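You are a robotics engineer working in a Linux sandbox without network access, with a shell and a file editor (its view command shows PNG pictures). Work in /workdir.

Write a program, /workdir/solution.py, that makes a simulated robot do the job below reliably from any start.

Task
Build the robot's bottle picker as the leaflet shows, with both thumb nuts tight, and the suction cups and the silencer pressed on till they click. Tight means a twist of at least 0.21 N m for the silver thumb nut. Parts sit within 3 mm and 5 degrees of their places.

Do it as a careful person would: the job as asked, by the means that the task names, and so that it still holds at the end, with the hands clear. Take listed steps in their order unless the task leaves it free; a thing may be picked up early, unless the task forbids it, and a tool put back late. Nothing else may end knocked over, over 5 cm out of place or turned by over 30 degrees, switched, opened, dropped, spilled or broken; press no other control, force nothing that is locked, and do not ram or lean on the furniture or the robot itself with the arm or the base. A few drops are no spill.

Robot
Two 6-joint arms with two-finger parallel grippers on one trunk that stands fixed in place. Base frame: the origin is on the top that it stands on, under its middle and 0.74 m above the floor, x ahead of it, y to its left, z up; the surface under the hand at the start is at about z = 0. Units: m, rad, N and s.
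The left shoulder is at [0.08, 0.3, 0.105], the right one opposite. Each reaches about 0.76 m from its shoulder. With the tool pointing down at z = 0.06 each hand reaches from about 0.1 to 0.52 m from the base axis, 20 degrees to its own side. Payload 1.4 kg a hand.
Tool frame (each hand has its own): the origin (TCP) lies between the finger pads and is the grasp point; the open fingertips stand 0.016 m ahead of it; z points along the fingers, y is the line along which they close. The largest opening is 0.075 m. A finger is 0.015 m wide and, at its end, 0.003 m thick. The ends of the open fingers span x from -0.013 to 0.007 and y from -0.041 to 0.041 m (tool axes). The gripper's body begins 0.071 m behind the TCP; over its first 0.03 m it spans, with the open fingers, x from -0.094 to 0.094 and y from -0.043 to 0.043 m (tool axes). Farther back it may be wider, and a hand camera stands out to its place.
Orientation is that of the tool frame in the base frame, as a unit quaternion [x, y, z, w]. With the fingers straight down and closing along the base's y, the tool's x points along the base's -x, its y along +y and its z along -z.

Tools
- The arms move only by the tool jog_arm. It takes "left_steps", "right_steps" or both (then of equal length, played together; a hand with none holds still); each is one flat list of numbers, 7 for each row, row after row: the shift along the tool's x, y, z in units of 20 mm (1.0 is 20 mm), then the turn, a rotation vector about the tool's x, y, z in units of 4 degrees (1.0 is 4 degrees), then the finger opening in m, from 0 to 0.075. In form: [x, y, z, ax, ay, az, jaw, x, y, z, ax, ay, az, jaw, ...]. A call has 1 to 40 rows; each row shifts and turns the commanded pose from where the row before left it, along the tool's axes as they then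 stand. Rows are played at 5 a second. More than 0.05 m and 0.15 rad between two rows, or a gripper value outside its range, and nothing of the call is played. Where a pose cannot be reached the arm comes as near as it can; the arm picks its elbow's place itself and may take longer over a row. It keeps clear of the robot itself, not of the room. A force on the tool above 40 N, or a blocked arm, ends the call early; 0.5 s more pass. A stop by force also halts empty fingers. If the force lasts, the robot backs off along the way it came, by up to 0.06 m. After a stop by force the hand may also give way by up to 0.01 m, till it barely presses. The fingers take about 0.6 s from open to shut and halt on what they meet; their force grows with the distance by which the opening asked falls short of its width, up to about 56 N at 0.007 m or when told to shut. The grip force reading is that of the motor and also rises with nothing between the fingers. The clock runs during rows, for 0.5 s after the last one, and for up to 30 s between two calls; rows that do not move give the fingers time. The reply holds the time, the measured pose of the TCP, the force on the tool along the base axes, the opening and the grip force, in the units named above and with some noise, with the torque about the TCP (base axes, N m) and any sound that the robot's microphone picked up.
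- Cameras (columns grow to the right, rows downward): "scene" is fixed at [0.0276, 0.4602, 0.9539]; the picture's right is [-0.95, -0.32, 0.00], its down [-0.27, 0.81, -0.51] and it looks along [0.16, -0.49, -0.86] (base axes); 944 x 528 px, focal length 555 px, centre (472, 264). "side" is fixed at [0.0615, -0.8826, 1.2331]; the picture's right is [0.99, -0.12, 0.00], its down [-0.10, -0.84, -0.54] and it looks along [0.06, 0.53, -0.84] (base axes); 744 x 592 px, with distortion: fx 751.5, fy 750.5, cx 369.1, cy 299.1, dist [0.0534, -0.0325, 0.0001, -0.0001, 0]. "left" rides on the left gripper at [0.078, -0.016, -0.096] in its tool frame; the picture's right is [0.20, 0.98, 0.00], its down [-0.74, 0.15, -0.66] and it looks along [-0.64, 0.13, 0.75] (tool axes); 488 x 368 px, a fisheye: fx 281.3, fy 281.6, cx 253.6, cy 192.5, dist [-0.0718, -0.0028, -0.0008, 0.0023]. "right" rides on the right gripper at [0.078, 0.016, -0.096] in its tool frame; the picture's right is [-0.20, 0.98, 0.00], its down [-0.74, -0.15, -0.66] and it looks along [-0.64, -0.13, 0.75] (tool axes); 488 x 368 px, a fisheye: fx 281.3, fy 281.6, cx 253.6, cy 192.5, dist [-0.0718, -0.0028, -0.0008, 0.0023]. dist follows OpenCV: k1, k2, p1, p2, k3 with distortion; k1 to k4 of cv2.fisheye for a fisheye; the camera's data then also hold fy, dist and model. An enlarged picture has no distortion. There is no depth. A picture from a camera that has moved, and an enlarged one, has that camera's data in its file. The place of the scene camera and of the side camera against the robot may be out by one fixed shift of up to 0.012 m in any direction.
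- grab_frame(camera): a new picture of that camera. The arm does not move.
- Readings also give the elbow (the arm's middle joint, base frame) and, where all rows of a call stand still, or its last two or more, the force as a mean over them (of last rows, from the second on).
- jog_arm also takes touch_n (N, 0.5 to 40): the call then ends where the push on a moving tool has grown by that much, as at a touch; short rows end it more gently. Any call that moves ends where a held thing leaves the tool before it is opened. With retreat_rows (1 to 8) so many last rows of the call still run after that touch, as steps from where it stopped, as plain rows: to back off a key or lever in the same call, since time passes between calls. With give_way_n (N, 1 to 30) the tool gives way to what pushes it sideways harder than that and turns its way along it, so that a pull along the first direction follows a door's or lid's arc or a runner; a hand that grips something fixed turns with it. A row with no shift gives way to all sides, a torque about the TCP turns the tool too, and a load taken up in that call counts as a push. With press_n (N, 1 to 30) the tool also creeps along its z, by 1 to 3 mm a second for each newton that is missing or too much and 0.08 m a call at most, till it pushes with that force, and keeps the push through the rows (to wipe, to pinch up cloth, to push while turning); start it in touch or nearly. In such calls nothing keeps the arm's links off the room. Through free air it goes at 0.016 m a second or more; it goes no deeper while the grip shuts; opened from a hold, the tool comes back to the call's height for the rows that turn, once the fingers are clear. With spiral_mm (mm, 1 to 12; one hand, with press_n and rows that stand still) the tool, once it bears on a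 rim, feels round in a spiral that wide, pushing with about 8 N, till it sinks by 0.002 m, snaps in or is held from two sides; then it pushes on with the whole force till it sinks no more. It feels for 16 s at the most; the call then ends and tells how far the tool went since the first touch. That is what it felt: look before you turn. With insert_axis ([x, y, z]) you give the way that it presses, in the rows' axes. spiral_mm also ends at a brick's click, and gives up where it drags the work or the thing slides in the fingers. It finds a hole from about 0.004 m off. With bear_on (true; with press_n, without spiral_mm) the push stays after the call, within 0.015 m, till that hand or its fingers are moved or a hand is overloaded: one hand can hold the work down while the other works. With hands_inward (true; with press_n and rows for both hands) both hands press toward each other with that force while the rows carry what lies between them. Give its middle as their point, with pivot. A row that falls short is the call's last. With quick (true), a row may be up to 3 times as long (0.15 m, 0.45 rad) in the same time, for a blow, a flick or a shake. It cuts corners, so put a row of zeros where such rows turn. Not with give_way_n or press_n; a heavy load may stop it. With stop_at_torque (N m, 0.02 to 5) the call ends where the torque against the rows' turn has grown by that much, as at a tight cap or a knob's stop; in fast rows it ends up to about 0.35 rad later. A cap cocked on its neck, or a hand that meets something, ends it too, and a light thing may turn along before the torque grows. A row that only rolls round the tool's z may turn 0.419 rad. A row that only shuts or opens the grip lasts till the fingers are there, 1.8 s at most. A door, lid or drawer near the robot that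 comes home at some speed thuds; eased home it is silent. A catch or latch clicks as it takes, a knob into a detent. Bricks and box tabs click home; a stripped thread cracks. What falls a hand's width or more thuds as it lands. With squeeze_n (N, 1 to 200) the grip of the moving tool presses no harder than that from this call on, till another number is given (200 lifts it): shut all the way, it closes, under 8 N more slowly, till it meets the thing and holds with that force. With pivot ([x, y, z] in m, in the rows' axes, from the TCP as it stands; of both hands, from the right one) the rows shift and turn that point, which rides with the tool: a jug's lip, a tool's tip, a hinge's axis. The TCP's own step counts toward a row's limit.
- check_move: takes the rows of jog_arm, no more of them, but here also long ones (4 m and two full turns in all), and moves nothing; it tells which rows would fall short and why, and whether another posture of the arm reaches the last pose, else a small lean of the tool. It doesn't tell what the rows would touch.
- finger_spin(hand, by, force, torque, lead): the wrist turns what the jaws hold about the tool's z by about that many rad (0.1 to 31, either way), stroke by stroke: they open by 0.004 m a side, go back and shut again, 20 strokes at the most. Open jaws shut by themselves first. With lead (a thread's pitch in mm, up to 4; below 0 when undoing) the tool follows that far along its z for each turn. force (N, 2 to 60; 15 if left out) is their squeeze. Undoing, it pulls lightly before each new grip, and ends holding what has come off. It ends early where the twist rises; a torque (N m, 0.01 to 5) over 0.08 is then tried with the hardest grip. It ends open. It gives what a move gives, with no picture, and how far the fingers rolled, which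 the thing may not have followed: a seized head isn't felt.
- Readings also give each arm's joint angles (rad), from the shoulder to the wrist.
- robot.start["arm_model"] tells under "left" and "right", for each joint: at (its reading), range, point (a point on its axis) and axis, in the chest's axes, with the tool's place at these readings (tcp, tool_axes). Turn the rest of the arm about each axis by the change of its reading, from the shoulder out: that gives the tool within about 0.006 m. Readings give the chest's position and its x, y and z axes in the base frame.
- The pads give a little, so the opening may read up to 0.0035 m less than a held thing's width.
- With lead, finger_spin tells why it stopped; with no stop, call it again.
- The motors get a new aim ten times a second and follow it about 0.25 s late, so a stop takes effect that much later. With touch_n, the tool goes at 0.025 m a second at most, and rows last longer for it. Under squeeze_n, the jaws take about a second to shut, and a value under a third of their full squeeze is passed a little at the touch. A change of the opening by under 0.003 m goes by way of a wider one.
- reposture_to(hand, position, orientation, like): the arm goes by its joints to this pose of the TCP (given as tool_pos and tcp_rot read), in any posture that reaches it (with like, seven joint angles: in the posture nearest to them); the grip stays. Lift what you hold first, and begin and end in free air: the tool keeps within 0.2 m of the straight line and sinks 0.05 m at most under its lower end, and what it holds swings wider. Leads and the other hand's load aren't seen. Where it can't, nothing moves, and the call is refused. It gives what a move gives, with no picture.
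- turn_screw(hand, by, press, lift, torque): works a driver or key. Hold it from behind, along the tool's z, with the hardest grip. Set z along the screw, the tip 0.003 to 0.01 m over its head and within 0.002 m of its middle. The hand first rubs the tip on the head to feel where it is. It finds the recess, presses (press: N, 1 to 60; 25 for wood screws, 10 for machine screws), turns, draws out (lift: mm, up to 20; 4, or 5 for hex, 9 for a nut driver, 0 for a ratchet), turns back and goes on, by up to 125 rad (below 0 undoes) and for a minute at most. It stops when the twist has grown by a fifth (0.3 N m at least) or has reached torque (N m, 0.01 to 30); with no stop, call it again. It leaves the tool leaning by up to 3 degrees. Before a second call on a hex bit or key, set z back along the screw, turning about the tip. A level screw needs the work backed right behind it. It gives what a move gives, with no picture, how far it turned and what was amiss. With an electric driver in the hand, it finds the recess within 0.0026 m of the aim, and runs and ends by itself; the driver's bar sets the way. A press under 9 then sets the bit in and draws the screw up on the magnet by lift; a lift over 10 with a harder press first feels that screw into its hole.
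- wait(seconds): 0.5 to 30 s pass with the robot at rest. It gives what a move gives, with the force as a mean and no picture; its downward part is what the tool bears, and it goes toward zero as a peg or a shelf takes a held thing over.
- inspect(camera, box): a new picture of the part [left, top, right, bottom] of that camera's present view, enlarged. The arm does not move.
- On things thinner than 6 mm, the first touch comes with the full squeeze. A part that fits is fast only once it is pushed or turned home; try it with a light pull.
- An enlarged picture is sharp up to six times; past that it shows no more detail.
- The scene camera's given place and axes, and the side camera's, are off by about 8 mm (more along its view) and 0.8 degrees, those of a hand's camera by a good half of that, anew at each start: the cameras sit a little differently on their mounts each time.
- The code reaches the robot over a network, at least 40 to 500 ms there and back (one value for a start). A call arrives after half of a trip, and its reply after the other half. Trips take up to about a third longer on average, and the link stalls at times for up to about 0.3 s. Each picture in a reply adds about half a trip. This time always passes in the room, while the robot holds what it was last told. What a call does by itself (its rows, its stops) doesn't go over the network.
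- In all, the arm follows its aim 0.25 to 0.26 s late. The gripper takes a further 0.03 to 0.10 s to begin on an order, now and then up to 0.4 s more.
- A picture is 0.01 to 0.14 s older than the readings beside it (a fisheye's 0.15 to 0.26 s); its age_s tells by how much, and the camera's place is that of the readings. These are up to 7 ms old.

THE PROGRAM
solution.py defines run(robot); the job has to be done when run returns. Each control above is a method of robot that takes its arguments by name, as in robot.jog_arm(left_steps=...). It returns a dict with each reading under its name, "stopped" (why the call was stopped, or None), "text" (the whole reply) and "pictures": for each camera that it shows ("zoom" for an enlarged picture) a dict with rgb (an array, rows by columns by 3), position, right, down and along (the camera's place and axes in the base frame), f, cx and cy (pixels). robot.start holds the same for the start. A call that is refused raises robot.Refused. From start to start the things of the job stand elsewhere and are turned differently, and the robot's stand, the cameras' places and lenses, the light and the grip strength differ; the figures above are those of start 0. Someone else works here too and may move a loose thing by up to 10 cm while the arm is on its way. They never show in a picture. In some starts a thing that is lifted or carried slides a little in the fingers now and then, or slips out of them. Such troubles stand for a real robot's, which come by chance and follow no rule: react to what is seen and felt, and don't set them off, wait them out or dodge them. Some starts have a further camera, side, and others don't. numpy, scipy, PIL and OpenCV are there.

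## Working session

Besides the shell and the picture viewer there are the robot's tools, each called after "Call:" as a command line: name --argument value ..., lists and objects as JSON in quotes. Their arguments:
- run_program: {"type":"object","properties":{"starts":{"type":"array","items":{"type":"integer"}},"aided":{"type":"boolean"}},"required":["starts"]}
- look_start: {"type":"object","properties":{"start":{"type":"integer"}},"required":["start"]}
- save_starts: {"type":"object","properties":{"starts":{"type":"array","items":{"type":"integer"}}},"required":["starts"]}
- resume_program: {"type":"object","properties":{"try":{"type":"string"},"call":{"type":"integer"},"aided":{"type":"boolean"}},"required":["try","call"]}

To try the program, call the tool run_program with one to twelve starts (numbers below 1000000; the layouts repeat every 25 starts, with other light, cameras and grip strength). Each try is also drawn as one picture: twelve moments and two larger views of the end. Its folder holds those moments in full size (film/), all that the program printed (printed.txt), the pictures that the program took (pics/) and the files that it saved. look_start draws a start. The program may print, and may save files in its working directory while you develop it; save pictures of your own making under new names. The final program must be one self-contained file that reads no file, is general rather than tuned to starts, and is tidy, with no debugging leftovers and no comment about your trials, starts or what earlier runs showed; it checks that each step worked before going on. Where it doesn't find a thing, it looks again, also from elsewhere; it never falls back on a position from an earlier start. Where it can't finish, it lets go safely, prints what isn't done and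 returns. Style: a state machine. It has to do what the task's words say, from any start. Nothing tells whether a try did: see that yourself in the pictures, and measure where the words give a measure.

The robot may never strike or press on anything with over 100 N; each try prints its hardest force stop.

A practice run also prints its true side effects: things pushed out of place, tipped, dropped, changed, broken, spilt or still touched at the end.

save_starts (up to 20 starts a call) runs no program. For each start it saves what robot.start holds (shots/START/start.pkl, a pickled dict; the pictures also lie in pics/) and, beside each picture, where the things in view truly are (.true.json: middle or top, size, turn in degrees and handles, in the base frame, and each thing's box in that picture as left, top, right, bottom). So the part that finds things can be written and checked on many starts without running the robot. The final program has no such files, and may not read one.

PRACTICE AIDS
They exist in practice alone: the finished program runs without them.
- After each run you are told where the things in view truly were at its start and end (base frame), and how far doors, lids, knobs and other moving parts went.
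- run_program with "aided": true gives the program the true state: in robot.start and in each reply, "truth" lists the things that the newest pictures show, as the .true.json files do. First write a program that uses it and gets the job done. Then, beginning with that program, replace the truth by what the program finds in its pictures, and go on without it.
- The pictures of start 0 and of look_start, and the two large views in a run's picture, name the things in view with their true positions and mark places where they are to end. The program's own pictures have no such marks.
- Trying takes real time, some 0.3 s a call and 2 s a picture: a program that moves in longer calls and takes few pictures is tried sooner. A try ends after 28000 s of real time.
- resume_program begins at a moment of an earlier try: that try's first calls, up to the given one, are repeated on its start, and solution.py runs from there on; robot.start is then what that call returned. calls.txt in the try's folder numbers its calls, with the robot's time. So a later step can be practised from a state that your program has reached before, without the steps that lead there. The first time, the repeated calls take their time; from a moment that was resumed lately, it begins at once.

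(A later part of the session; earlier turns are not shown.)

View /workdir/runs/034_start22520/film.png

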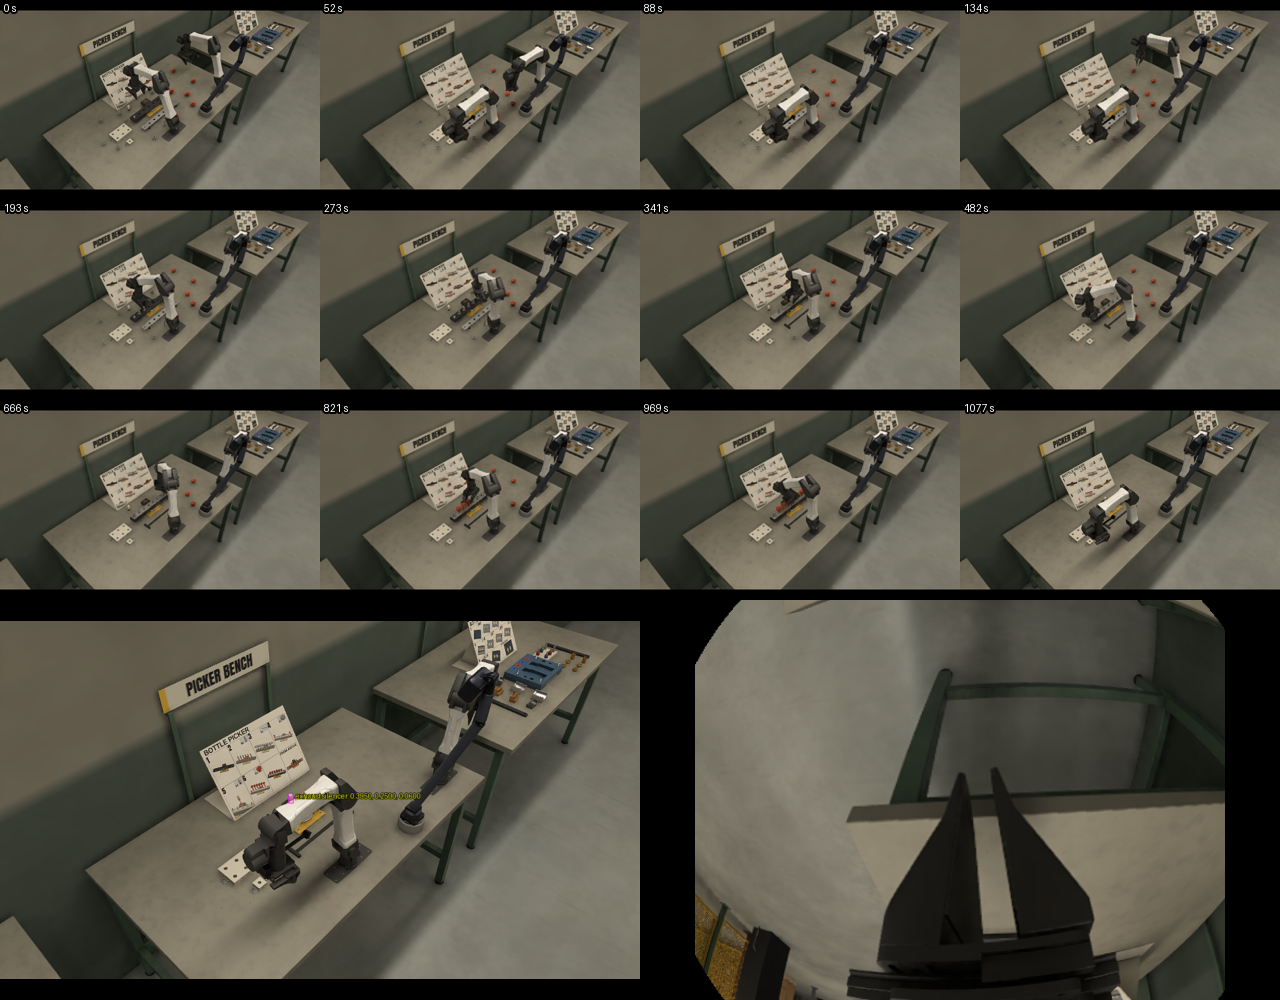

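```bash
cd /workdir; sed -n 1780,2246p solution.py
```

```text
ROUTES = (route_to_site, route_to_table, route_to_other_hand, route_to_free_spot)


def best_grasp(world, hand, part, route_to, cramped=False):
    """The best of a hand's grasps of a part after which that kind of route is open; its cost includes the route's."""
    routes = {}
    for grasp in grasps(world, hand, part, cramped):
        hold = drawn_in(inverse(grasp.T) @ part.T, grasp.grip)
        kind = (grasp.grip, *hold[:3, 2].round(1))
        if kind not in routes:
            routes[kind] = route_to(world, hand, part, hold)
        if routes[kind] and hand.may_work_at(grasp.T, grasp.grip.opening, part.top + OVER - grasp.T[2, 3]):
            return grasp._replace(cost=grasp.cost + routes[kind].cost)
    return None


def next_grasp(world, hands, parts, busy):
    """Which of the parts to take next, and how. Favoured are the busy hand, and parts that would get boxed in."""
    def rank(grasp):
        middle = grasp.part.middle
        beside_site = any(norm(middle[:2] - site.T[:2, 3]) < 0.08 for site in world.open_sites())
        return not beside_site, grasp.cost - 0.4 * (grasp.hand is busy) - grasp.hand.side * middle[1]

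    for way in [(route_to, False) for route_to in ROUTES] + [(route_to_free_spot, True)]:
        options = [grasp for part in parts for hand in hands if (grasp := best_grasp(world, hand, part, *way))]
        if options:
            return min(options, key=rank)
    return None


# --------------------------------------------------------------------------------- pressing and screwing

HUNT = np.array([(0, 0), (0, 0), (1.4, 0), (0, 1.4), (0, -1.4), (-1.4, 0)]) * MM
CLICK_FORCE = 22
LEAST_TWIST, GOOD_TWIST = 0.24, 0.36
THREAD_LEAD, NUT_TRAVEL = 1.25 * MM / (2 * np.pi), 7 * MM
OPEN_TO_TURN = NUT.grip.width + 0.012


def lower_into(hand, site):
    """Lowers the held part; where it lands on the rim, it is tried a little aside. Tells whether it is in."""
    def height():
        return (hand.T @ hand.hold - site.T)[2, 3]

    centred = shift(*(site.T - hand.T @ hand.hold)[:3, 3]) @ hand.T
    for attempt, (x, y) in enumerate(HUNT):
        if attempt:
            hand.move(shift(z=site.entry + 0.003 - height()) @ hand.goal, step=0.008, rest=2)
            hand.settle(shift(x, y, site.entry + 0.003) @ centred, 0.6 * MM, 3)
        hand.feel(shift(z=(site.T - hand.goal @ hand.hold)[2, 3]) @ hand.goal, beyond=0.003, enough=site.caught)
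        if hand.link.clicked or height() < site.caught:
            return True
        if height() > site.entry + 0.003:
            break
    return False


def press_on(hand, most):
    """Presses the held part down, a little harder at a time, till it clicks.

    A light push is kept till the fingers open, so that the arm does not prise the part off again.
    """
    idle = hand.read("force")[2]
    for _ in range(14):
        if hand.link.clicked or hand.read("force")[2] - idle > most:
            break
        hand.move(shift(z=-0.002) @ hand.goal, rest=3)
    excess = (hand.T - hand.goal)[2, 3] - 0.004
    if excess > 0.001:
        hand.move(shift(z=excess) @ hand.goal, step=0.001, rest=5)


class Wrench:
    """A hand that holds a nut on its stud and turns it."""

    def __init__(self, hand, site, solids):
        self.hand, self.site, self.solids = hand, site, solids
        self.axis, self.run_down = (hand.T @ hand.hold)[:3, 3], 0.0

    def room(self, way):
        """The angle by which it can turn that way."""
        angle, T = 0.0, shift(z=0.002) @ self.hand.goal
        while abs(angle) < 3.6 and rate(self.hand, turned(T, rot_z(angle + 0.1 * way), self.axis), OPEN_TO_TURN,
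                                        self.solids, 0):
            angle += 0.1 * way
        return angle - 0.1 * way

    def turn(self, angle, sink=0.0, press=0.0, **options):
        """Turns about the stud, sinking as it goes, and by `press` more in the middle of the turn."""
        start, count = self.hand.goal, int(abs(angle) / 0.13) + 1
        path = [shift(z=-sink * t - press * np.sin(np.pi * t)) @ turned(start, rot_z(angle * t), self.axis)
                for t in np.arange(1, count + 1) / count]
        return self.hand.move(*path, **options)

    def stroke(self):
        """Runs the nut down as far as the wrist goes. Tells whether it still runs free."""
        angle = self.room(-1)
        self.run_down -= angle
        return not self.turn(angle, -angle * THREAD_LEAD, 2 * MM, stop_at_torque=0.25)

    def tighten(self, torque):
        """Turns on in small steps till the twist stays above a torque. Returns the twist that it got to."""
        hand, twists = self.hand, []
        while len(twists) < 24 and self.room(-1) < 0 and sum(twists[-3:]) < 3 * torque:
            self.turn(-0.025, rest=2)
            twists.append(hand.read("ft_torque")[2])
        self.turn(rot_log(hand.T @ inverse(hand.goal))[2], rest=1)
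        return sum(twists[-3:]) / 3

    def regrip(self):
        """Opens, turns back and shuts again. Tells whether it has the nut, with room for a stroke."""
        hand, self.axis = self.hand, self.site.T[:3, 3]
        hand.move(jaw=OPEN_TO_TURN, rest=2)
        self.turn(self.room(1))
        position = self.axis + (NUT.grip.z + NUT.grip.ahead + 0.7 * MM) * UP
        hand.settle(pose(swing(hand.T[:3, 2], -UP) @ hand.T[:3, :3], position), 1.5 * MM, 1)
        hand.move(jaw=0, rest=2)
        return abs(hand.opening - NUT.grip.width) < 5 * MM and self.room(-1) < -0.6


# ----------------------------------------------------------------------------------- the state machine

MOST_TROUBLES, MOST_FUMBLES, MOST_SECONDS = 30, 3, 4000


class Job:
    """Each state is a method that returns the name of the next state, or raises Trouble."""

    def __init__(self, robot):
        self.link, self.world = Link(robot), World()
        self.hands, self.hand, self.overview = [], None, None
        self.plan = self.part = self.site = None
        self.lost_at, self.searches, self.troubles = [], 0, 0

    def run(self):
        state = "find_fixture"
        while state != "finish":
            try:
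                state = getattr(self, state)()
            except Exception as trouble:  # a reckoning that fails must not leave a part in the air either
                print(f"{state}: {trouble}")
                self.troubles += 1
                state = "recover" if self.troubles < MOST_TROUBLES else "finish"
        self.finish()

    # Getting to know the cell

    def find_fixture(self):
        world, pictures = self.world, self.link.robot.start["pictures"]
        cameras = [camera for camera in ("scene", "side") if camera in pictures]
        for attempt, camera in enumerate(cameras * 3):
            view = View(pictures[camera]) if attempt < len(cameras) else self.link.picture(camera)
            fit = find_cell(view, world.landmarks)
            if fit.count > 200 and fit.support > 0.45:
                leaflet, fit = find_large(view, LEAFLET, LEAFLET_REST, 0.25)
                if fit.count > 70:
                    break
        else:
            print("The manifold bar or its leaflet is not to be seen.")
            return "finish"
        world.leaflet.put(leaflet)
        base = levelled(view.T @ inverse(view.given))
        self.overview = camera, view.T
        self.hands = left, right = [Hand(self.link, name, base) for name in ("left", "right")]
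        left.other, right.other = right, left
        world.add_robot(left.model.foot, right.model.foot)
        return "calibrate"

    def calibrate(self):
        for hand in self.hands:
            if len(hand.model.sightings) < 5:
                calibrate(self.world, self.use(hand))
        self.world.add_robot(*(hand.model.foot for hand in self.hands))
        return "search"

    def search(self):
        """Looks over the table, first where a part was last known, till all parts are found."""
        world, dismissed = self.world, [] if self.searches else list(self.lost_at)
        if self.searches == 2:
            world.parts = [part for part in world.parts if part not in world.loose(SMALL_PARTS)]
        places = TABLE.top(0.02, 0.03) + 0.008 * UP
        interest = np.exp(-norm((places - (self.lost_at or [0])[-1])[:, :2]) / 0.15) + 0.02
        posts = [post for hand in self.hands for post in lookouts(world, hand, places, 7 * self.searches)]
        for _ in range(min(24, len(posts))):
            if world.missing():
                k = np.argmax([interest[seen].sum() * (2 if hand is self.hand else 1) for hand, _, seen in posts])
                hand, T, seen = posts.pop(k)
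                travel(world, self.use(hand), T, jaw=0.012)
                observe(world, hand, self.searches > 0, dismissed)
                interest[seen] *= 0.1
        self.searches = self.searches + 1 if world.missing() else 0
        return "choose"

    # Deciding

    def choose(self):
        world, sites, self.plan = self.world, self.world.open_sites(), None
        if not sites or self.troubles >= MOST_TROUBLES or self.link.reading["t"] > MOST_SECONDS:
            return "finish"
        for hand in self.hands:
            if hand.held:
                self.use(hand)
                if hand.fumbles >= MOST_FUMBLES:
                    return "lay_down" if hand.fumbles < 2 * MOST_FUMBLES else "put_down"
                self.plan = next(filter(None, (route(world, hand, hand.held, hand.hold) for route in ROUTES)), None)
                return self.plan.state if self.plan else "lay_down"
        parts = world.loose([sites[0].shape])
        if world.missing() and not (parts and self.searches):
            return "search" if self.searches < 3 else "finish"
        self.plan = next_grasp(world, self.hands, parts, self.hand)
        if not self.plan:
            for hand in self.hands:
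                hand.failed_poses = hand.failed_poses[-1:]
            self.forget(*parts)
            raise Trouble(f"no hand can take the {sites[0].shape.name} as it lies")
        return "fetch"

    # Handling parts

    def fetch(self):
        """Looks at the chosen part from close above, and takes it if it still is as the plan has it."""
        world, (_, hand, part, T, grip) = self.world, self.plan
        over = shift(z=part.top + 0.03 - T[2, 3]) @ T
        post = viewpoint(world, hand, part, over, grip.opening)
        travel(world, self.use(hand), post, jaw=grip.opening)
        shape, before = part.shape, part.T
        if not look_at(world, hand, part):
            self.plan = None
            self.forget(part)
            raise Trouble(f"the {shape.name} is not where it was")
        T = followed(self.plan, before)
        part.tries += 1
        if T is None or part.shape is not shape:
            self.troubles += part.tries > 4
            return "choose"
        if post is not over:
            travel(world, hand, shift(z=part.top + 0.03 - T[2, 3]) @ T)
        hand.move(*straight_up(hand, T, part.top + OVER)[-1:], step=0.015, rest=2)
        hand.resync(1)
        if hand.feel(T) > 4 * MM:
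            raise Trouble(f"the fingers met something on their way down to the {shape.name}")
        hand.settle(T, 1.2 * MM, 1)
        close_on(hand, part, part.T, grip)
        self.site = next((site for site in world.open_sites() if site.holds(part.T, site.entry + MM)), None)
        if self.site:
            return "screw" if shape is NUT else "seat"
        pull_clear(world, hand)
        return "choose"

    def set_down(self):
        """Stands the held part on the table, to be taken anew."""
        T = self.carry(self.plan.T, self.plan.aim, 0.018)
        if T is not None:
            if self.hand.feel(T, beyond=0.008, touch=4) > 0.014:
                raise Trouble("something is in the way on the table")
            self.let_go(levelled(self.hand.T @ self.hand.hold))
        return "choose"

    def lay_down(self):
        """Puts the held part on a free spot, however it sits in the fingers."""
        hand, part = self.hand, self.hand.held
        self.plan = route_to_free_spot(self.world, hand, part, hand.hold)
        if not self.plan:
            raise Trouble(f"there is no room to put the {part.shape.name} down")
        travel(self.world, hand, shift(z=0.03) @ self.plan.T)
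        return self.put_down()

    def put_down(self):
        """Lowers the held part onto whatever is below it."""
        hand = self.hand
        hand.feel(shift(z=-apply(hand.goal, hand.points())[:, 2].min()) @ hand.goal, beyond=0.008, touch=4)
        self.troubles += 1
        self.let_go(hand.T @ hand.hold)
        return "choose"

    def hand_over(self):
        """One hand holds the part up, the other takes it by its top."""
        world, giver, taker, part = self.world, self.hand, self.hand.other, self.hand.held
        shape, before = part.shape, giver.hold
        travel(world, giver, self.plan.T)
        if not measure_hold(giver, giver.look(apply(giver.T @ giver.hold, UP * shape.height / 2), 0.11)):
            raise Trouble(f"the {shape.name} is not seen in the fingers")
        if norm(apply(before, shape.points) - apply(giver.hold, shape.points)).max() > 0.008:
            return "choose"
        P = giver.T @ giver.hold
        T = P @ self.plan.aim
        travel(world, taker, T @ shift(z=-STAND_OFF), jaw=shape.grip.width + 0.03)
        try:
            for search, back in ((0.025, 0.036), (0.005, 0.032)):
                align_on(taker, shape, P, search)
                taker.settle(T @ shift(z=-back), MM, 2)
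            taker.move(jaw=shape.grip.opening, rest=2)
            if taker.feel(T, T[:3, 2]) > 4 * MM:
                raise Trouble("the hands met too early")
            taker.settle(T, MM, 2)
            close_on(taker, part, P, shape.grip)
        except Trouble:
            taker.move(T @ shift(z=-STAND_OFF), step=0.012)
            raise
        giver.held = None
        giver.move(jaw=giver.opening + shape.grip.slack, rest=3)
        giver.move(giver.goal @ shift(z=-STAND_OFF), step=0.012)
        return "choose"

    # Building

    def align(self):
        """Brings the held part just over its site."""
        self.site = site = self.plan.aim
        T = self.carry(self.plan.T, site.T, site.entry + 0.013)
        if T is None:
            return "choose"
        self.hand.settle(shift(z=site.entry + 0.004) @ T, (0.9 if site.shape is KEEPER else 0.6) * MM)
        return "seat"

    def seat(self):
        """Lowers the held part into its site, and presses it on where it has to click."""
        hand, site = self.hand, self.site
        self.link.clicked = self.link.popped = False
        if not lower_into(hand, site):
            raise Trouble(f"the {site.name} does not go down")
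        if site.shape is NUT and (hand.T @ hand.hold - site.T)[2, 3] < 2 * MM:
            hand.hold = hand.hold @ pose(rot_x(np.pi), UP * NUT.height)
            hand.move(shift(z=0.02) @ hand.goal, step=0.008)
            raise Trouble(f"the {site.name} slides down its stud: it is upside down")
        if site.shape is NUT:
            return "screw"
        if site.shape in (CUP, SILENCER):
            press_on(hand, CLICK_FORCE / 2 if site.fast else CLICK_FORCE)
            site.fast = self.link.clicked or site.fast and not self.link.popped
            if not site.fast:
                raise Trouble(f"the {site.name} did not click")
        self.let_go(site.T)
        return "check"

    def screw(self):
        """Runs the nut down its stud stroke by stroke and draws it tight."""
        hand, site = self.hand, self.site
        wrench, friction, twist_wanted = Wrench(hand, site, self.world.solids()), [0.05], GOOD_TWIST
        while wrench.run_down < 2 * NUT_TRAVEL / THREAD_LEAD:
            if wrench.stroke():
                friction.append(hand.read("ft_torque")[2])
            else:
                reached = wrench.tighten(twist_wanted + np.median(friction)) - np.median(friction)
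                if reached >= twist_wanted:
                    print(f"The {site.name} is tight at {reached:.2f} N m.")
                    site.fast = True
                    break
                twist_wanted = max(LEAST_TWIST, twist_wanted - 0.03)
            if not wrench.regrip():
                break
        self.let_go(site.T)
        return "check"

    def check(self):
        """Looks whether the part that was just left sits in its site."""
        world, hand, site, part = self.world, self.hand, self.site, self.part
        for turn in (0.0, 0.7, -1.4):
            T = ease(hand, turned(hand.goal, rot_z(turn)))
            if turn and T is not None:
                with contextlib.suppress(Trouble):
                    travel(world, hand, T)
            seen = look_at_site(world, hand, site, part)
            if seen is not None:
                part.put(seen)
                if site.holds(seen, 3 * MM):
                    break
        if part.T is site.T and not site.fast:
            self.forget(part)
            raise Trouble(f"the {site.name} is not seen in its place")
        if not site.holds(part.T, 3 * MM) or not (site.fast or site.shape in (STEM, KEEPER)):
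            site.fast = False
            raise Trouble(f"the {site.name} is not home")
        part.put(site.T)
        site.part, part.state = part, "fitted"
        if self.link.popped:
            world.reopen(site)
            raise Trouble(f"the {site.name} or its neighbour was heard to come loose")
        return "choose"

    def recover(self):
        """Notes the pose at which a step went wrong, unless by a slip, and finds out what the hands still hold."""
        if not self.hands:
            return "find_fixture"
        world, plan, self.plan = self.world, self.plan, None
        if plan and not (self.hand.held and self.hand.opening < EMPTY):
            self.hand.failed_poses.append(plan.T)
        for hand in self.hands:
            hand.halt()
        for hand in self.hands:
            if hand.held:
                hand.fumbles += 1
                hand.move(jaw=0, rest=3, watch=False)
            if hand.held and hand.opening < EMPTY:
                P, self.hand = hand.T @ hand.hold, hand
                self.site = next((site for site in world.open_sites() if norm((P - site.T)[:2, 3]) < 0.015), None)
                self.let_go(self.site.T if self.site else P)
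                if self.site:
                    return "check"
                self.forget(self.part)
        return "choose" if all(len(hand.model.sightings) >= 3 for hand in self.hands) else "calibrate"

    def finish(self):
        """Puts down whatever is still held, takes the hands clear and reports."""
        for hand in sorted(self.hands, key=lambda hand: hand is not self.hand):
            self.hand = hand
            for release in (self.lay_down, self.put_down):
                if hand.held:
                    with contextlib.suppress(Trouble):
                        release()
            with contextlib.suppress(Trouble):
                park(self.world, hand)
        undone = [site.name for site in self.world.sites if not site.part]
        print("Not done: " + "; ".join(undone) if undone else "The bottle picker is built.")

    # Steps that several states share

    def use(self, hand):
        """Makes a hand the busy one, and takes the other out of its way."""
        self.hand = hand
        park(self.world, hand.other)
        return hand

    def forget(self, *parts):
        """Gives up what was believed about parts, so that they are looked for."""
        for part in parts:
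            if part.shape is KEEPER:
                for hand in self.hands:
                    park(self.world, hand)
                view = self.link.picture(self.overview[0])
                view.T = self.overview[1]
                part.put(max((find_large(view, KEEPER, shift(z=z) @ levelled(part.T), 0.15) for z in (0, 0.012, 0.05)),
                             key=lambda result: result[1].count)[0])
            else:
                self.world.parts.remove(part)
                self.lost_at.append(part.middle)
                self.searches = 0

    def carry(self, planned, place, height):
        """Brings the held part over a place and looks at both.

        Returns the tool pose that puts it there, or None if it has shifted so far that the plan is void.
        """
        world, hand, shape = self.world, self.hand, self.hand.held.shape
        travel(world, hand, shift(z=height) @ planned)
        middle = apply(hand.T @ hand.hold, UP * shape.height * 0.3)
        if not measure_hold(hand, sight(world, hand) if shape is KEEPER else sight(world, hand, middle, 0.12)):
            self.lay_down()
            raise Trouble(f"the {shape.name} was not seen in the fingers")
        P = hand.T @ hand.hold
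        rotation = rot_z(0 if P[0, 0] > 0 else np.pi) if shape is KEEPER else levelled(P)[:3, :3]
        T = pose(rotation, place[:3, 3]) @ inverse(hand.hold)
        change = untwist(inverse(planned) @ T)
        return T if norm(change[:3]) < 5 * DEG and norm(change[3:]) < 6 * MM else None

    def let_go(self, P):
        """Leaves the held part at pose P and lifts the fingers clear of it."""
        hand, self.part = self.hand, self.hand.held
        hand.held, self.part.state = None, "loose"
        self.part.put(P)
        hand.move(jaw=max(hand.opening + 2 * MM, self.part.shape.grip.width) + OPEN_TO_LEAVE, rest=3)
        hand.move(*straight_up(hand, hand.goal, self.part.top + OVER + 5 * MM), step=0.015, rest=2)


def run(robot):
    Job(robot).run()
```

```bash
cd /workdir/runs; ls 034_start22520/pics | grep png | tail -32 | tr '\n' ' '; echo; ls 034_start23572/pics | grep png | tr '\n' ' '; echo; ls 034_start19364/pics | grep png | tr '\n' ' '
cat > /tmp/sheet.py <<'E'
import sys,glob,os
from PIL import Image, ImageDraw
d,a,b,out=sys.argv[1],int(sys.argv[2]),int(sys.argv[3]),sys.argv[4]
fs=sorted(glob.glob(d+'/pics/*.png'))[a:b or None]
W,H=320,240;cols=5
S=Image.new('RGB',(W*cols,H*((len(fs)+cols-1)//cols)))
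for i,f in enumerate(fs):
    im=Image.open(f).convert('RGB');im.thumbnail((W,H));S.paste(im,(i%cols*W,i//cols*H));ImageDraw.Draw(S).text((i%cols*W+3,i//cols*H+3),os.path.basename(f),fill=(255,255,0))
S.save(out)
E
python3 /tmp/sheet.py 034_start22520 -25 0 /tmp/s1.png
```

```text
286_zoom.png 292_zoom.png 293_left.png 357_zoom.png 359_zoom.png 364_zoom.png 372_zoom.png 377_zoom.png 383_zoom.png 388_zoom.png 394_zoom.png 399_zoom.png 405_zoom.png 410_zoom.png 415_zoom.png 421_zoom.png 424_zoom.png 429_zoom.png 435_zoom.png 439_zoom.png 445_zoom.png 453_zoom.png 456_zoom.png 468_right.png 469_zoom.png 473_zoom.png 478_zoom.png 499_zoom.png 518_zoom.png 549_zoom.png 554_zoom.png 559_zoom.png 
000_left.png 000_right.png 000_scene.png 000_side.png 004_zoom.png 006_zoom.png 009_left.png 012_left.png 014_left.png 017_left.png 020_left.png 022_left.png 026_zoom.png 028_zoom.png 031_right.png 034_right.png 036_right.png 038_right.png 041_right.png 044_right.png 046_right.png 047_zoom.png 048_zoom.png 050_zoom.png 051_zoom.png 053_right.png 055_zoom.png 056_zoom.png 060_left.png 061_zoom.png 062_zoom.png 063_zoom.png 064_zoom.png 066_zoom.png 069_left.png 070_zoom.png 071_zoom.png 072_zoom.png 075_left.png 077_left.png 080_left.png 081_zoom.png 084_zoom.png 090_zoom.png 098_zoom.png 101_zoom.png 108_zoom.png 117_zoom.png 119_zoom.png 125_zoom.png 131_zoom.png 133_zoom.png 140_zoom.png 148_zoom.png 151_zoom.png 157_zoom.png 165_zoom.png 168_zoom.png 174_zoom.png 180_zoom.png 182_left.png 195_scene.png 197_left.png 203_left.png 209_left.png 214_zoom.png 219_zoom.png 293_zoom.png 297_zoom.png 303_zoom.png 304_left.png 371_zoom.png 373_zoom.png 378_zoom.png 384_zoom.png 386_zoom.png 391_zoom.png 397_zoom.png 400_zoom.png 406_zoom.png 412_zoom.png 414_zoom.png 419_zoom.png 428_zoom.png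 430_zoom.png 436_zoom.png 442_zoom.png 446_zoom.png 451_zoom.png 459_zoom.png 461_zoom.png 466_zoom.png 474_zoom.png 
000_left.png 000_right.png 000_scene.png 000_side.png 004_zoom.png 006_zoom.png 009_left.png 011_left.png 014_left.png 016_left.png 019_left.png 021_left.png 025_zoom.png 027_zoom.png 030_right.png 032_right.png 035_right.png 037_right.png 040_right.png 042_right.png 045_right.png 046_zoom.png 047_zoom.png 048_zoom.png 049_zoom.png 052_right.png 053_zoom.png 054_zoom.png 058_left.png 059_zoom.png 060_zoom.png 061_zoom.png 062_zoom.png 064_zoom.png 067_left.png 068_zoom.png 069_zoom.png 072_left.png 075_left.png 079_right.png 080_zoom.png 081_zoom.png 082_zoom.png 089_zoom.png 100_zoom.png 102_zoom.png 110_zoom.png 116_zoom.png 123_zoom.png 129_zoom.png 135_zoom.png 142_zoom.png 148_zoom.png 153_zoom.png 160_zoom.png 165_zoom.png 170_zoom.png 176_zoom.png 184_zoom.png 187_zoom.png 194_zoom.png 201_zoom.png 203_left.png 209_left.png 218_left.png 220_zoom.png 226_zoom.png 304_zoom.png 308_zoom.png 313_right.png 314_zoom.png 316_zoom.png 322_zoom.png 384_zoom.png 387_zoom.png 400_zoom.png 406_zoom.png 408_zoom.png 411_zoom.png 421_zoom.png 422_right.png 428_zoom.png 433_zoom.png 440_zoom.png 446_zoom.png 451_zoom.png 457_zoom.png 463_zoom.png 470_zoom.png 475_zoom.png 478_zoom.png 483_zoom.png 491_zoom.png 497_zoom.png 502_zoom.png 508_zoom.png 511_zoom.png 518_zoom.png 526_zoom.png 529_zoom.png 535_zoom.png 543_zoom.png 
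```

View /tmp/s1.png

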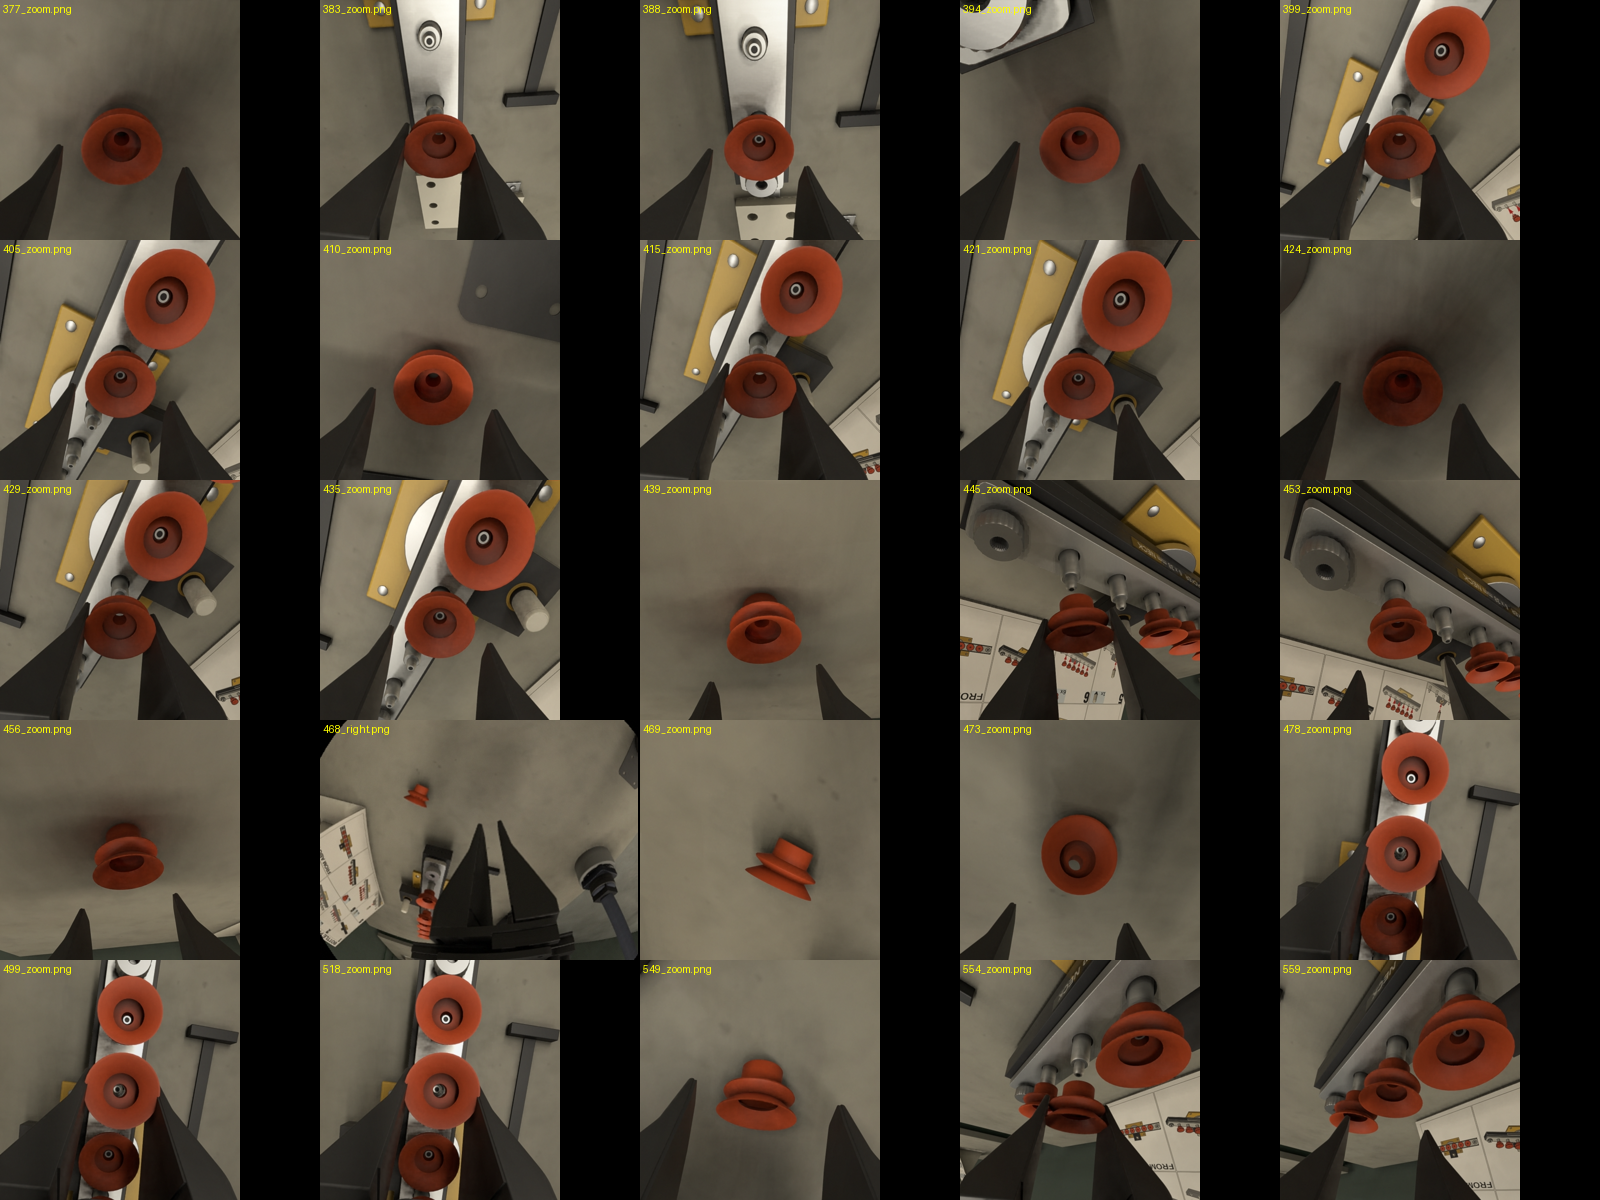

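```bash
cd /workdir/runs; cat > /tmp/sheet2.py <<'E'
import sys,os
from PIL import Image, ImageDraw
out,fs=sys.argv[1],sys.argv[2:]
W,H=400,300;cols=4
S=Image.new('RGB',(W*cols,H*((len(fs)+cols-1)//cols)))
for i,f in enumerate(fs):
    im=Image.open(f).convert('RGB');im.thumbnail((W,H));S.paste(im,(i%cols*W,i//cols*H));ImageDraw.Draw(S).text((i%cols*W+3,i//cols*H+3),f.split('/')[0][9:]+' '+os.path.basename(f),fill=(255,255,0))
S.save(out)
E
python3 /tmp/sheet2.py /tmp/s2.png 034_start23572/pics/{182_left,195_scene,197_left,209_left}.png 034_start19364/pics/{082_zoom,089_zoom,100_zoom,102_zoom,110_zoom,184_zoom,187_zoom,194_zoom,201_zoom,203_left,209_left,218_left}.png; grep -v "jog_arm$\|inspect$\|grab_frame$" 034_start19364/calls.txt | head; head -3 034_start19364/calls.txt
```

```text
67 124.9 s check_move
68 125.1 s check_move
69 125.6 s check_move
77 144.6 s reposture_to
78 145.4 s reposture_to
91 161.9 s check_move
92 162.1 s check_move
93 162.5 s check_move
108 192.8 s check_move
109 193.1 s check_move
1 8.2 s jog_arm
2 9.7 s jog_arm
3 9.8 s inspect
```

View /tmp/s2.png

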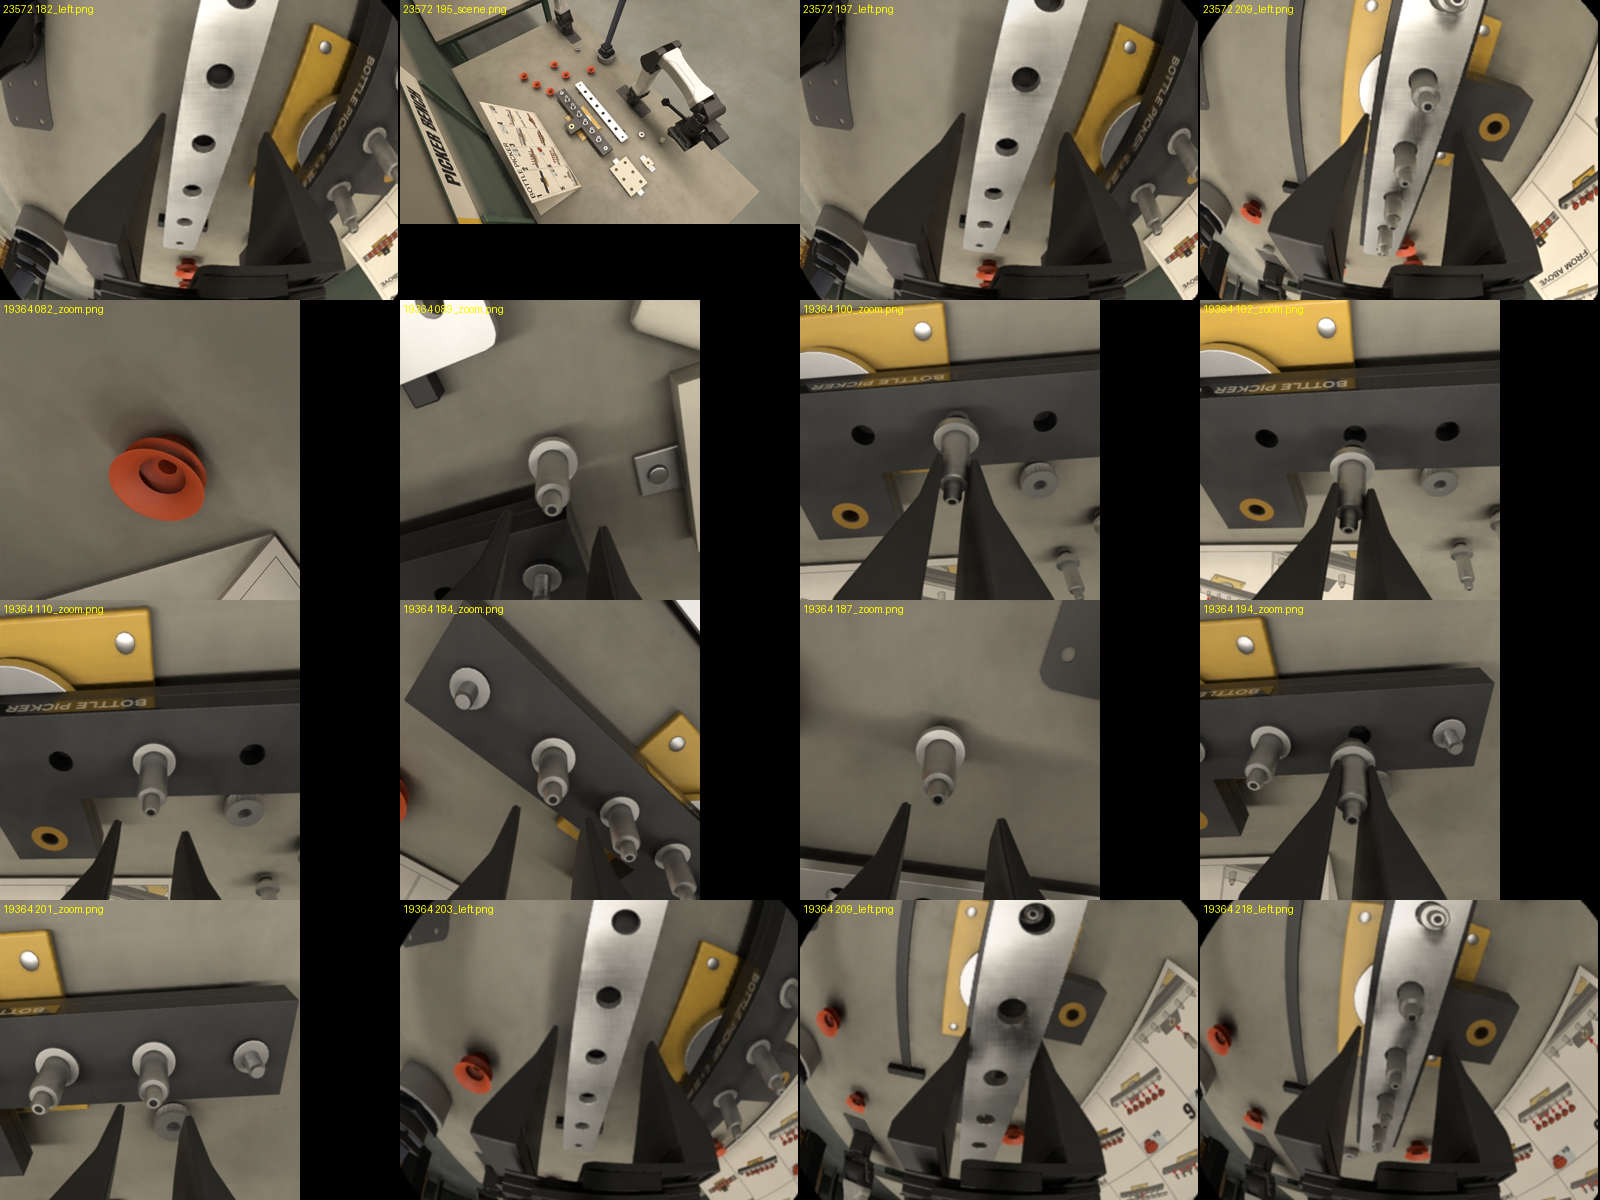

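```bash
cd /workdir; cp solution.py /tmp/final_034.py; rm -rf /tmp/src_034; cp -r src /tmp/src_034; cp solution.py dev/final_034.py; cat dev/build.py; cat dev/tr.py | head -40; sed -n 905,1130p solution.py
```

```text
"""build.py [files...]: core + harness + experiment files;  build.py dev: whole program with harness;  build.py final"""
import sys,glob,re,ast
src=sorted(glob.glob('/workdir/src/*.py'));a=sys.argv[1:]
text='\n\n'.join(open(f).read() for f in src)
if a==['final']:
    lines=text.split('\n');drop=set()
    for n in ast.walk(ast.parse(text)):
        if isinstance(n,ast.Expr) and isinstance(n.value,ast.Call) and getattr(n.value.func,'id','') in('dbg','keep','snapshot'):drop|=set(range(n.lineno-1,n.end_lineno))
    out='\n'.join(l for i,l in enumerate(lines) if i not in drop)
else:
    out=text.replace('def run(self):\n        state = "find_fixture"\n','def run(self, state="find_fixture"):\n')+open('/workdir/dev/devlog.py').read()+''.join('\n'+open('/workdir/'+f).read() for f in a if f.endswith('.py'))+'\n_run=run\ndef run(robot): _run(Logged(robot))\n'
    for r in [x[7:].split(':') for x in a if x.startswith('resume=')]:
        out+='def _run(robot):\n    job=Job(robot);n,state=restore(job,%r,%s,%r);job.run(state)\n'%(r[0],r[1],(r[2:] or [None])[0])
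open('/workdir/dev/lib.py','w').write(text+'\nnp.set_printoptions(precision=2,suppress=True,linewidth=200)\ndef dbg(*a):pass\ndef keep(*a,**k):pass\ndef snapshot(*a):pass\n')
if a!=['lib']:
    G={};code=compile(out,'solution.py','exec');exec(code,G)
    import dis,builtins
    def walk(c):
        for i in dis.get_instructions(c):
            if i.opname=='LOAD_GLOBAL' and i.argval not in G and not hasattr(builtins,i.argval): print('UNDEFINED',i.argval,'in',c.co_name)
        for k in c.co_consts:
            if hasattr(k,'co_code'): walk(k)
    walk(code);open('/workdir/solution.py','w').write(out)
"""changes of the truth along an aided run"""
from off import *
L=load(sys.argv[1]);pat=sys.argv[2] if len(sys.argv)>2 else '';a=int(sys.argv[3]) if len(sys.argv)>3 else 0;b=int(sys.argv[4]) if len(sys.argv)>4 else 9999
B=inverse(cell_truth(L[0][3]['truth']));old=None
for n,name,kw,d,_,t in L:
    cur={(t['name'],tuple(t['centre']),t['tilt']) for t in d.get('truth',[]) if pat in t['name']}
    if old is not None and a<=n<=b:
        for c in cur-old: print(n,name,c[0],apply(B,c[1])*1e3,c[2])
    old=cur|(old or set()) if False else cur
            mounts = [weights @ untwist(mount @ self.mount) for mount, weights in self.mount_sightings]
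            return np.concatenate([x / self.SIGMA] + seen + mounts)

        solution = least_squares(residuals, self.x, x_scale=self.SIGMA, max_nfev=12, ftol=1e-3)
        self.spread = np.linalg.cholesky(np.linalg.inv(solution.jac.T @ solution.jac)).T
        self.use(solution.x)
        level = levelled(self.base)[:3, :3]
        x, y, _ = self.tool(self.home)[:3, 3] - level @ arm_chain(self.home)[0][:3, 3]
        self.foot = pose(level, (x, y, self.first_base[2, 3]))

    def doubt(self, angles):
        """The likely error of the camera's direction and of its place at these readings."""
        x, camera, errors = self.x, inverse(self.tool(angles) @ self.mount), []
        for change in self.spread:
            self.use(x + 0.01 * change)
            errors.append(untwist(camera @ self.tool(angles) @ self.mount) / 0.01)
        self.use(x)
        errors = norm(np.transpose(errors))
        return errors[:3].max(), errors[3:].max()


class Hand:
    """One arm with its gripper and camera. All poses that it takes and gives are true ones."""

    def __init__(self, link, name, base):
        self.link, self.name = link, name
        self.side = 1 if name == "left" else -1
        joints = np.array(link.robot.start["arm_model"][name]["point"])
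        self.root = shift(*(np.r_[joints[0, :2], joints[1, 2]] + link.reading["chest position"]).round(3))
        self.lens = View(link.robot.start["pictures"][name])
        self.model = ArmModel(base @ self.root, inverse(self.read_pose) @ self.lens.given, self.angles)
        self.aim, self.jaw, self.trim = self.read_pose, WIDE_OPEN, np.eye(4)
        self.other, self.held, self.hold = None, None, None
        self.failed_poses, self.fumbles = [], 0

    def read(self, key):
        return np.array(self.link.reading[f"{self.name}_{key}"])

    @property
    def read_pose(self):
        return pose(Rotation.from_quat(self.read("tcp_rot")).as_matrix(), self.read("tool_pos"))

    @property
    def angles(self):
        return arm_angles(inverse(self.root) @ self.read_pose)

    @property
    def T(self):
        """The tool's pose: the arm model, trimmed by the last sight of the fixture from nearby."""
        return self.trim @ self.model.tool(self.angles)

    @property
    def goal(self):
        return self.trim @ self.model.tool(arm_angles(inverse(self.root) @ self.aim))

    @property
    def opening(self):
        return float(self.read("width"))

    @property
    def parking(self):
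        yaw = self.side * 1.45
        return tool_pose(self.model.foot[:3, 3] * (1, 1, 0) + rot_z(yaw) @ (0.26, 0, 0.15), yaw)

    @property
    def parked(self):
        return norm((self.T - self.parking)[:3, 3]) < 0.04

    def as_read(self, T):
        """A true tool pose as the robot would read it."""
        return self.root @ arm_chain(self.model.angles(inverse(self.trim) @ T))[0]

    def aims(self, path, step):
        """The poses, as the robot reads them, that lead from the present aim along a path in small steps."""
        aims = [self.aim]
        for T in path:
            start, goal = aims[-1], self.as_read(T)
            whole = untwist(inverse(start) @ goal)
            count = int(max(norm(whole[:3]) / 0.145, norm(whole[3:]) / step)) + 1
            aims += [blend(start, goal, (k + 1) / count) for k in range(count)]
        return aims

    def rows(self, aims, jaw):
        changes = [untwist(inverse(a) @ b) for a, b in zip(aims, aims[1:])]
        return {self.name + "_steps": [float(v) for x in changes for v in (*(x[3:] / 0.02), *(x[:3] / (4 * DEG)), jaw)]}

    def may_work_at(self, T, opening, rise):
        """Whether the robot lets the hand come down to a pose. Close to its own body, it is asked.

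        The other arm does not count as long as it has yet to make way.
        """
        levels = [shift(z=rise * k) @ T for k in (1, 0.5, 0)]
        if all(self.elbow_room(P, gripper_points(opening)) > SAFE_ROOM + 0.012 for P in levels):
            return True
        way = [self.root @ arm_chain(angles)[0] for angles in np.linspace(self.angles, self.model.angles(levels[0]), 5)]
        trials = [self.as_read(shift(*rot_z(a)[0] * 2 * MM) @ P) for P in levels for a in np.arange(4) * np.pi / 2]
        text = self.link.call("check_move", **self.rows([self.aim] + way + trials, opening))["text"]
        short = re.search(r"fall short: rows? ([\d, ]+)", text)
        return (not short or int(re.findall(r"\d+", short[1])[-1]) <= len(way)
                or "other arm" in text and not self.other.parked)

    def move(self, *path, jaw=None, step=0.03, rest=0, watch=True, **options):
        """Plays a path, then `rest` still rows. Returns why it was stopped, or an empty string."""
        self.jaw = self.jaw if jaw is None else float(np.clip(jaw, 0, WIDE_OPEN))
        aims, stopped = self.aims(path, step), ""
        aims += aims[-1:] * rest
        while len(aims) > 1 and not stopped:
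            stopped, aims = self.play(aims[:41], options), aims[40:]
        if watch and self.held and ("left the tool" in stopped or self.opening < EMPTY):
            raise Trouble(f"the {self.held.shape.name} slipped out of the {self.name} hand")
        return stopped

    def play(self, aims, options):
        """Sends one call's rows, and keeps track of the pose that the robot is told to hold after it."""
        reply = self.link.call("jog_arm", **self.rows(aims, self.jaw), **options)
        stopped, reached, self.aim = reply["stopped"] or "", self.read_pose, aims[-1]
        if "measured one" in stopped:
            self.aim = reached
        elif "row's line" in stopped:
            self.aim = min((blend(a, b, t) for a, b in zip(aims, aims[1:]) for t in np.linspace(0, 1, 13)),
                           key=lambda T: norm(untwist(inverse(reached) @ T) * (0.1, 0.1, 0.1, 1, 1, 1)))
        elif stopped or "out of reach" in reply["text"]:
            self.halt()
            return stopped or "out of reach"
        return stopped

    def halt(self):
        """Makes the pose that the hand has got to the one that it is told to hold."""
        self.aim = self.read_pose
        with contextlib.suppress(Trouble):
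            self.link.call("reposture_to", hand=self.name, position=self.read("tool_pos").tolist(),
                           orientation=self.read("tcp_rot").tolist(), like=self.read("joint angles").tolist())

    def miss(self, T):
        """How far the tool, or the part in it, is from where a pose puts it; height counts less."""
        points = apply(self.hold, self.held.shape.points) if self.held else np.zeros((1, 3))
        return norm((apply(self.T, points) - apply(T, points)) * (1, 1, 0.5)).max()

    def settle(self, T, tolerance, tries=4):
        """Closes in on a pose in free air, against the friction of the joints."""
        for _ in range(tries):
            if self.miss(T) > tolerance:
                self.aim = self.read_pose
                self.move(T, step=0.008, rest=2)

    def feel(self, T, direction=-UP, beyond=0.0, touch=6, enough=2.5 * MM):
        """Goes to a pose, or a little beyond it, till it touches. Returns by how much it stayed short."""
        short = np.inf
        for _ in range(5):
            stopped = self.move(shift(*direction * beyond) @ T, step=0.004, rest=1, touch_n=touch)
            before, short = short, (T - self.T)[:3, 3] @ direction
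            if short < enough or short > before - 1.5 * MM:
                break
            if not stopped:
                self.resync(1)
        return short

    def resync(self, share=0.3):
        """In free air the hand rests near its aim: draws the reckoned aim towards the reading."""
        self.aim = blend(self.aim, self.read_pose, share)

    def look(self, point=None, span=None):
        """A picture of the hand camera: the whole view, or `span` metres round a point enlarged."""
        self.lens.T = self.T @ self.model.mount
        view = self.link.picture(self.name, self.lens, point, span)
        view.T = self.lens.T
        return view

    def solids(self):
        """The gripper, as it hides things from its own camera."""
        T = self.T
        return [solid.at(T) for solid in gripper_solids(self.opening)]

    def limbs(self, T):
        """Upper arm, forearm, wrist and wrist motor at a tool pose: both ends and the radius of each."""
        _, points, axes = arm_chain(arm_angles(inverse(self.model.foot) @ T))
        shoulder, elbow, wrist, knuckle = apply(self.model.foot, points[1:5])
        across = self.model.foot[:3, :3] @ axes[4]
        return [(shoulder, elbow, 0.05), (elbow, wrist, 0.05), (wrist, knuckle, 0.045),
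                (knuckle - 0.04 * across, knuckle + 0.09 * across, 0.038)]

    def body(self, T=None):
        """The whole arm, as it stands in the way of the other one."""
        T = self.T if T is None else T
        solids = [solid.at(T) for solid in gripper_solids(self.opening) + BODY_SOLIDS]
        if self.held:
            solids += [solid.at(T @ self.hold) for solid in self.held.shape.solids]
        return solids + [rod(*limb) for limb in self.limbs(T)]

    def points(self):
        """Points on the gripper and on what it holds, in the tool frame."""
        points = gripper_points(self.opening)
        return np.vstack([points, apply(self.hold, self.held.shape.points)]) if self.held else points

    def skin(self, T, tool_points):
        """Points on the tool and the wrist at a tool pose, and on a forearm that points back, towards the mast."""
        _, (elbow, wrist, _), *limbs = self.limbs(T)
        if wrist[0] < elbow[0]:
            limbs += [(a, b, 0.04) for a, b in np.linspace(elbow, wrist, 8).reshape(4, 2, 3)]
        return np.vstack([apply(T, tool_points)] + [rims(*limb) for limb in limbs])

    def elbow_room(self, T, tool_points):
        """About how far the tool stays from the feet and the upper arms, which the robot guards."""
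        room = 0.03
        for hand in (self, self.other):
            local = inverse(hand.model.foot) @ T
            if norm(local[:2, 3]) < 0.27:
                shoulder, elbow = arm_chain(arm_angles(local) if hand is self else np.zeros(6))[1][1:3]
                points = apply(local, tool_points)
                along = np.clip((points - shoulder) @ (elbow - shoulder) / norm(elbow - shoulder) ** 2, 0, 1)
                from_arm = norm(points - shoulder - along[:, None] * (elbow - shoulder)).min() - 0.043
                room = min(room, from_arm, GUARDED_FOOT.distance(points).min())
        return room

    def misgiving(self, T):
        """A cost for poses like those at which something has gone wrong."""
        changes = [untwist(inverse(T) @ failed) for failed in self.failed_poses if norm((T - failed)[:3, 3]) < 0.025]
        return sum(3.0 if norm(change[:3]) < 0.2 else 0.6 for change in changes)


class Link:
    """The connection to the robot. Keeps the newest readings, and notes when a part clicks on or pops off."""

    def __init__(self, robot):
        self.robot, self.reading = robot, robot.start
        self.clicked = self.popped = False
```

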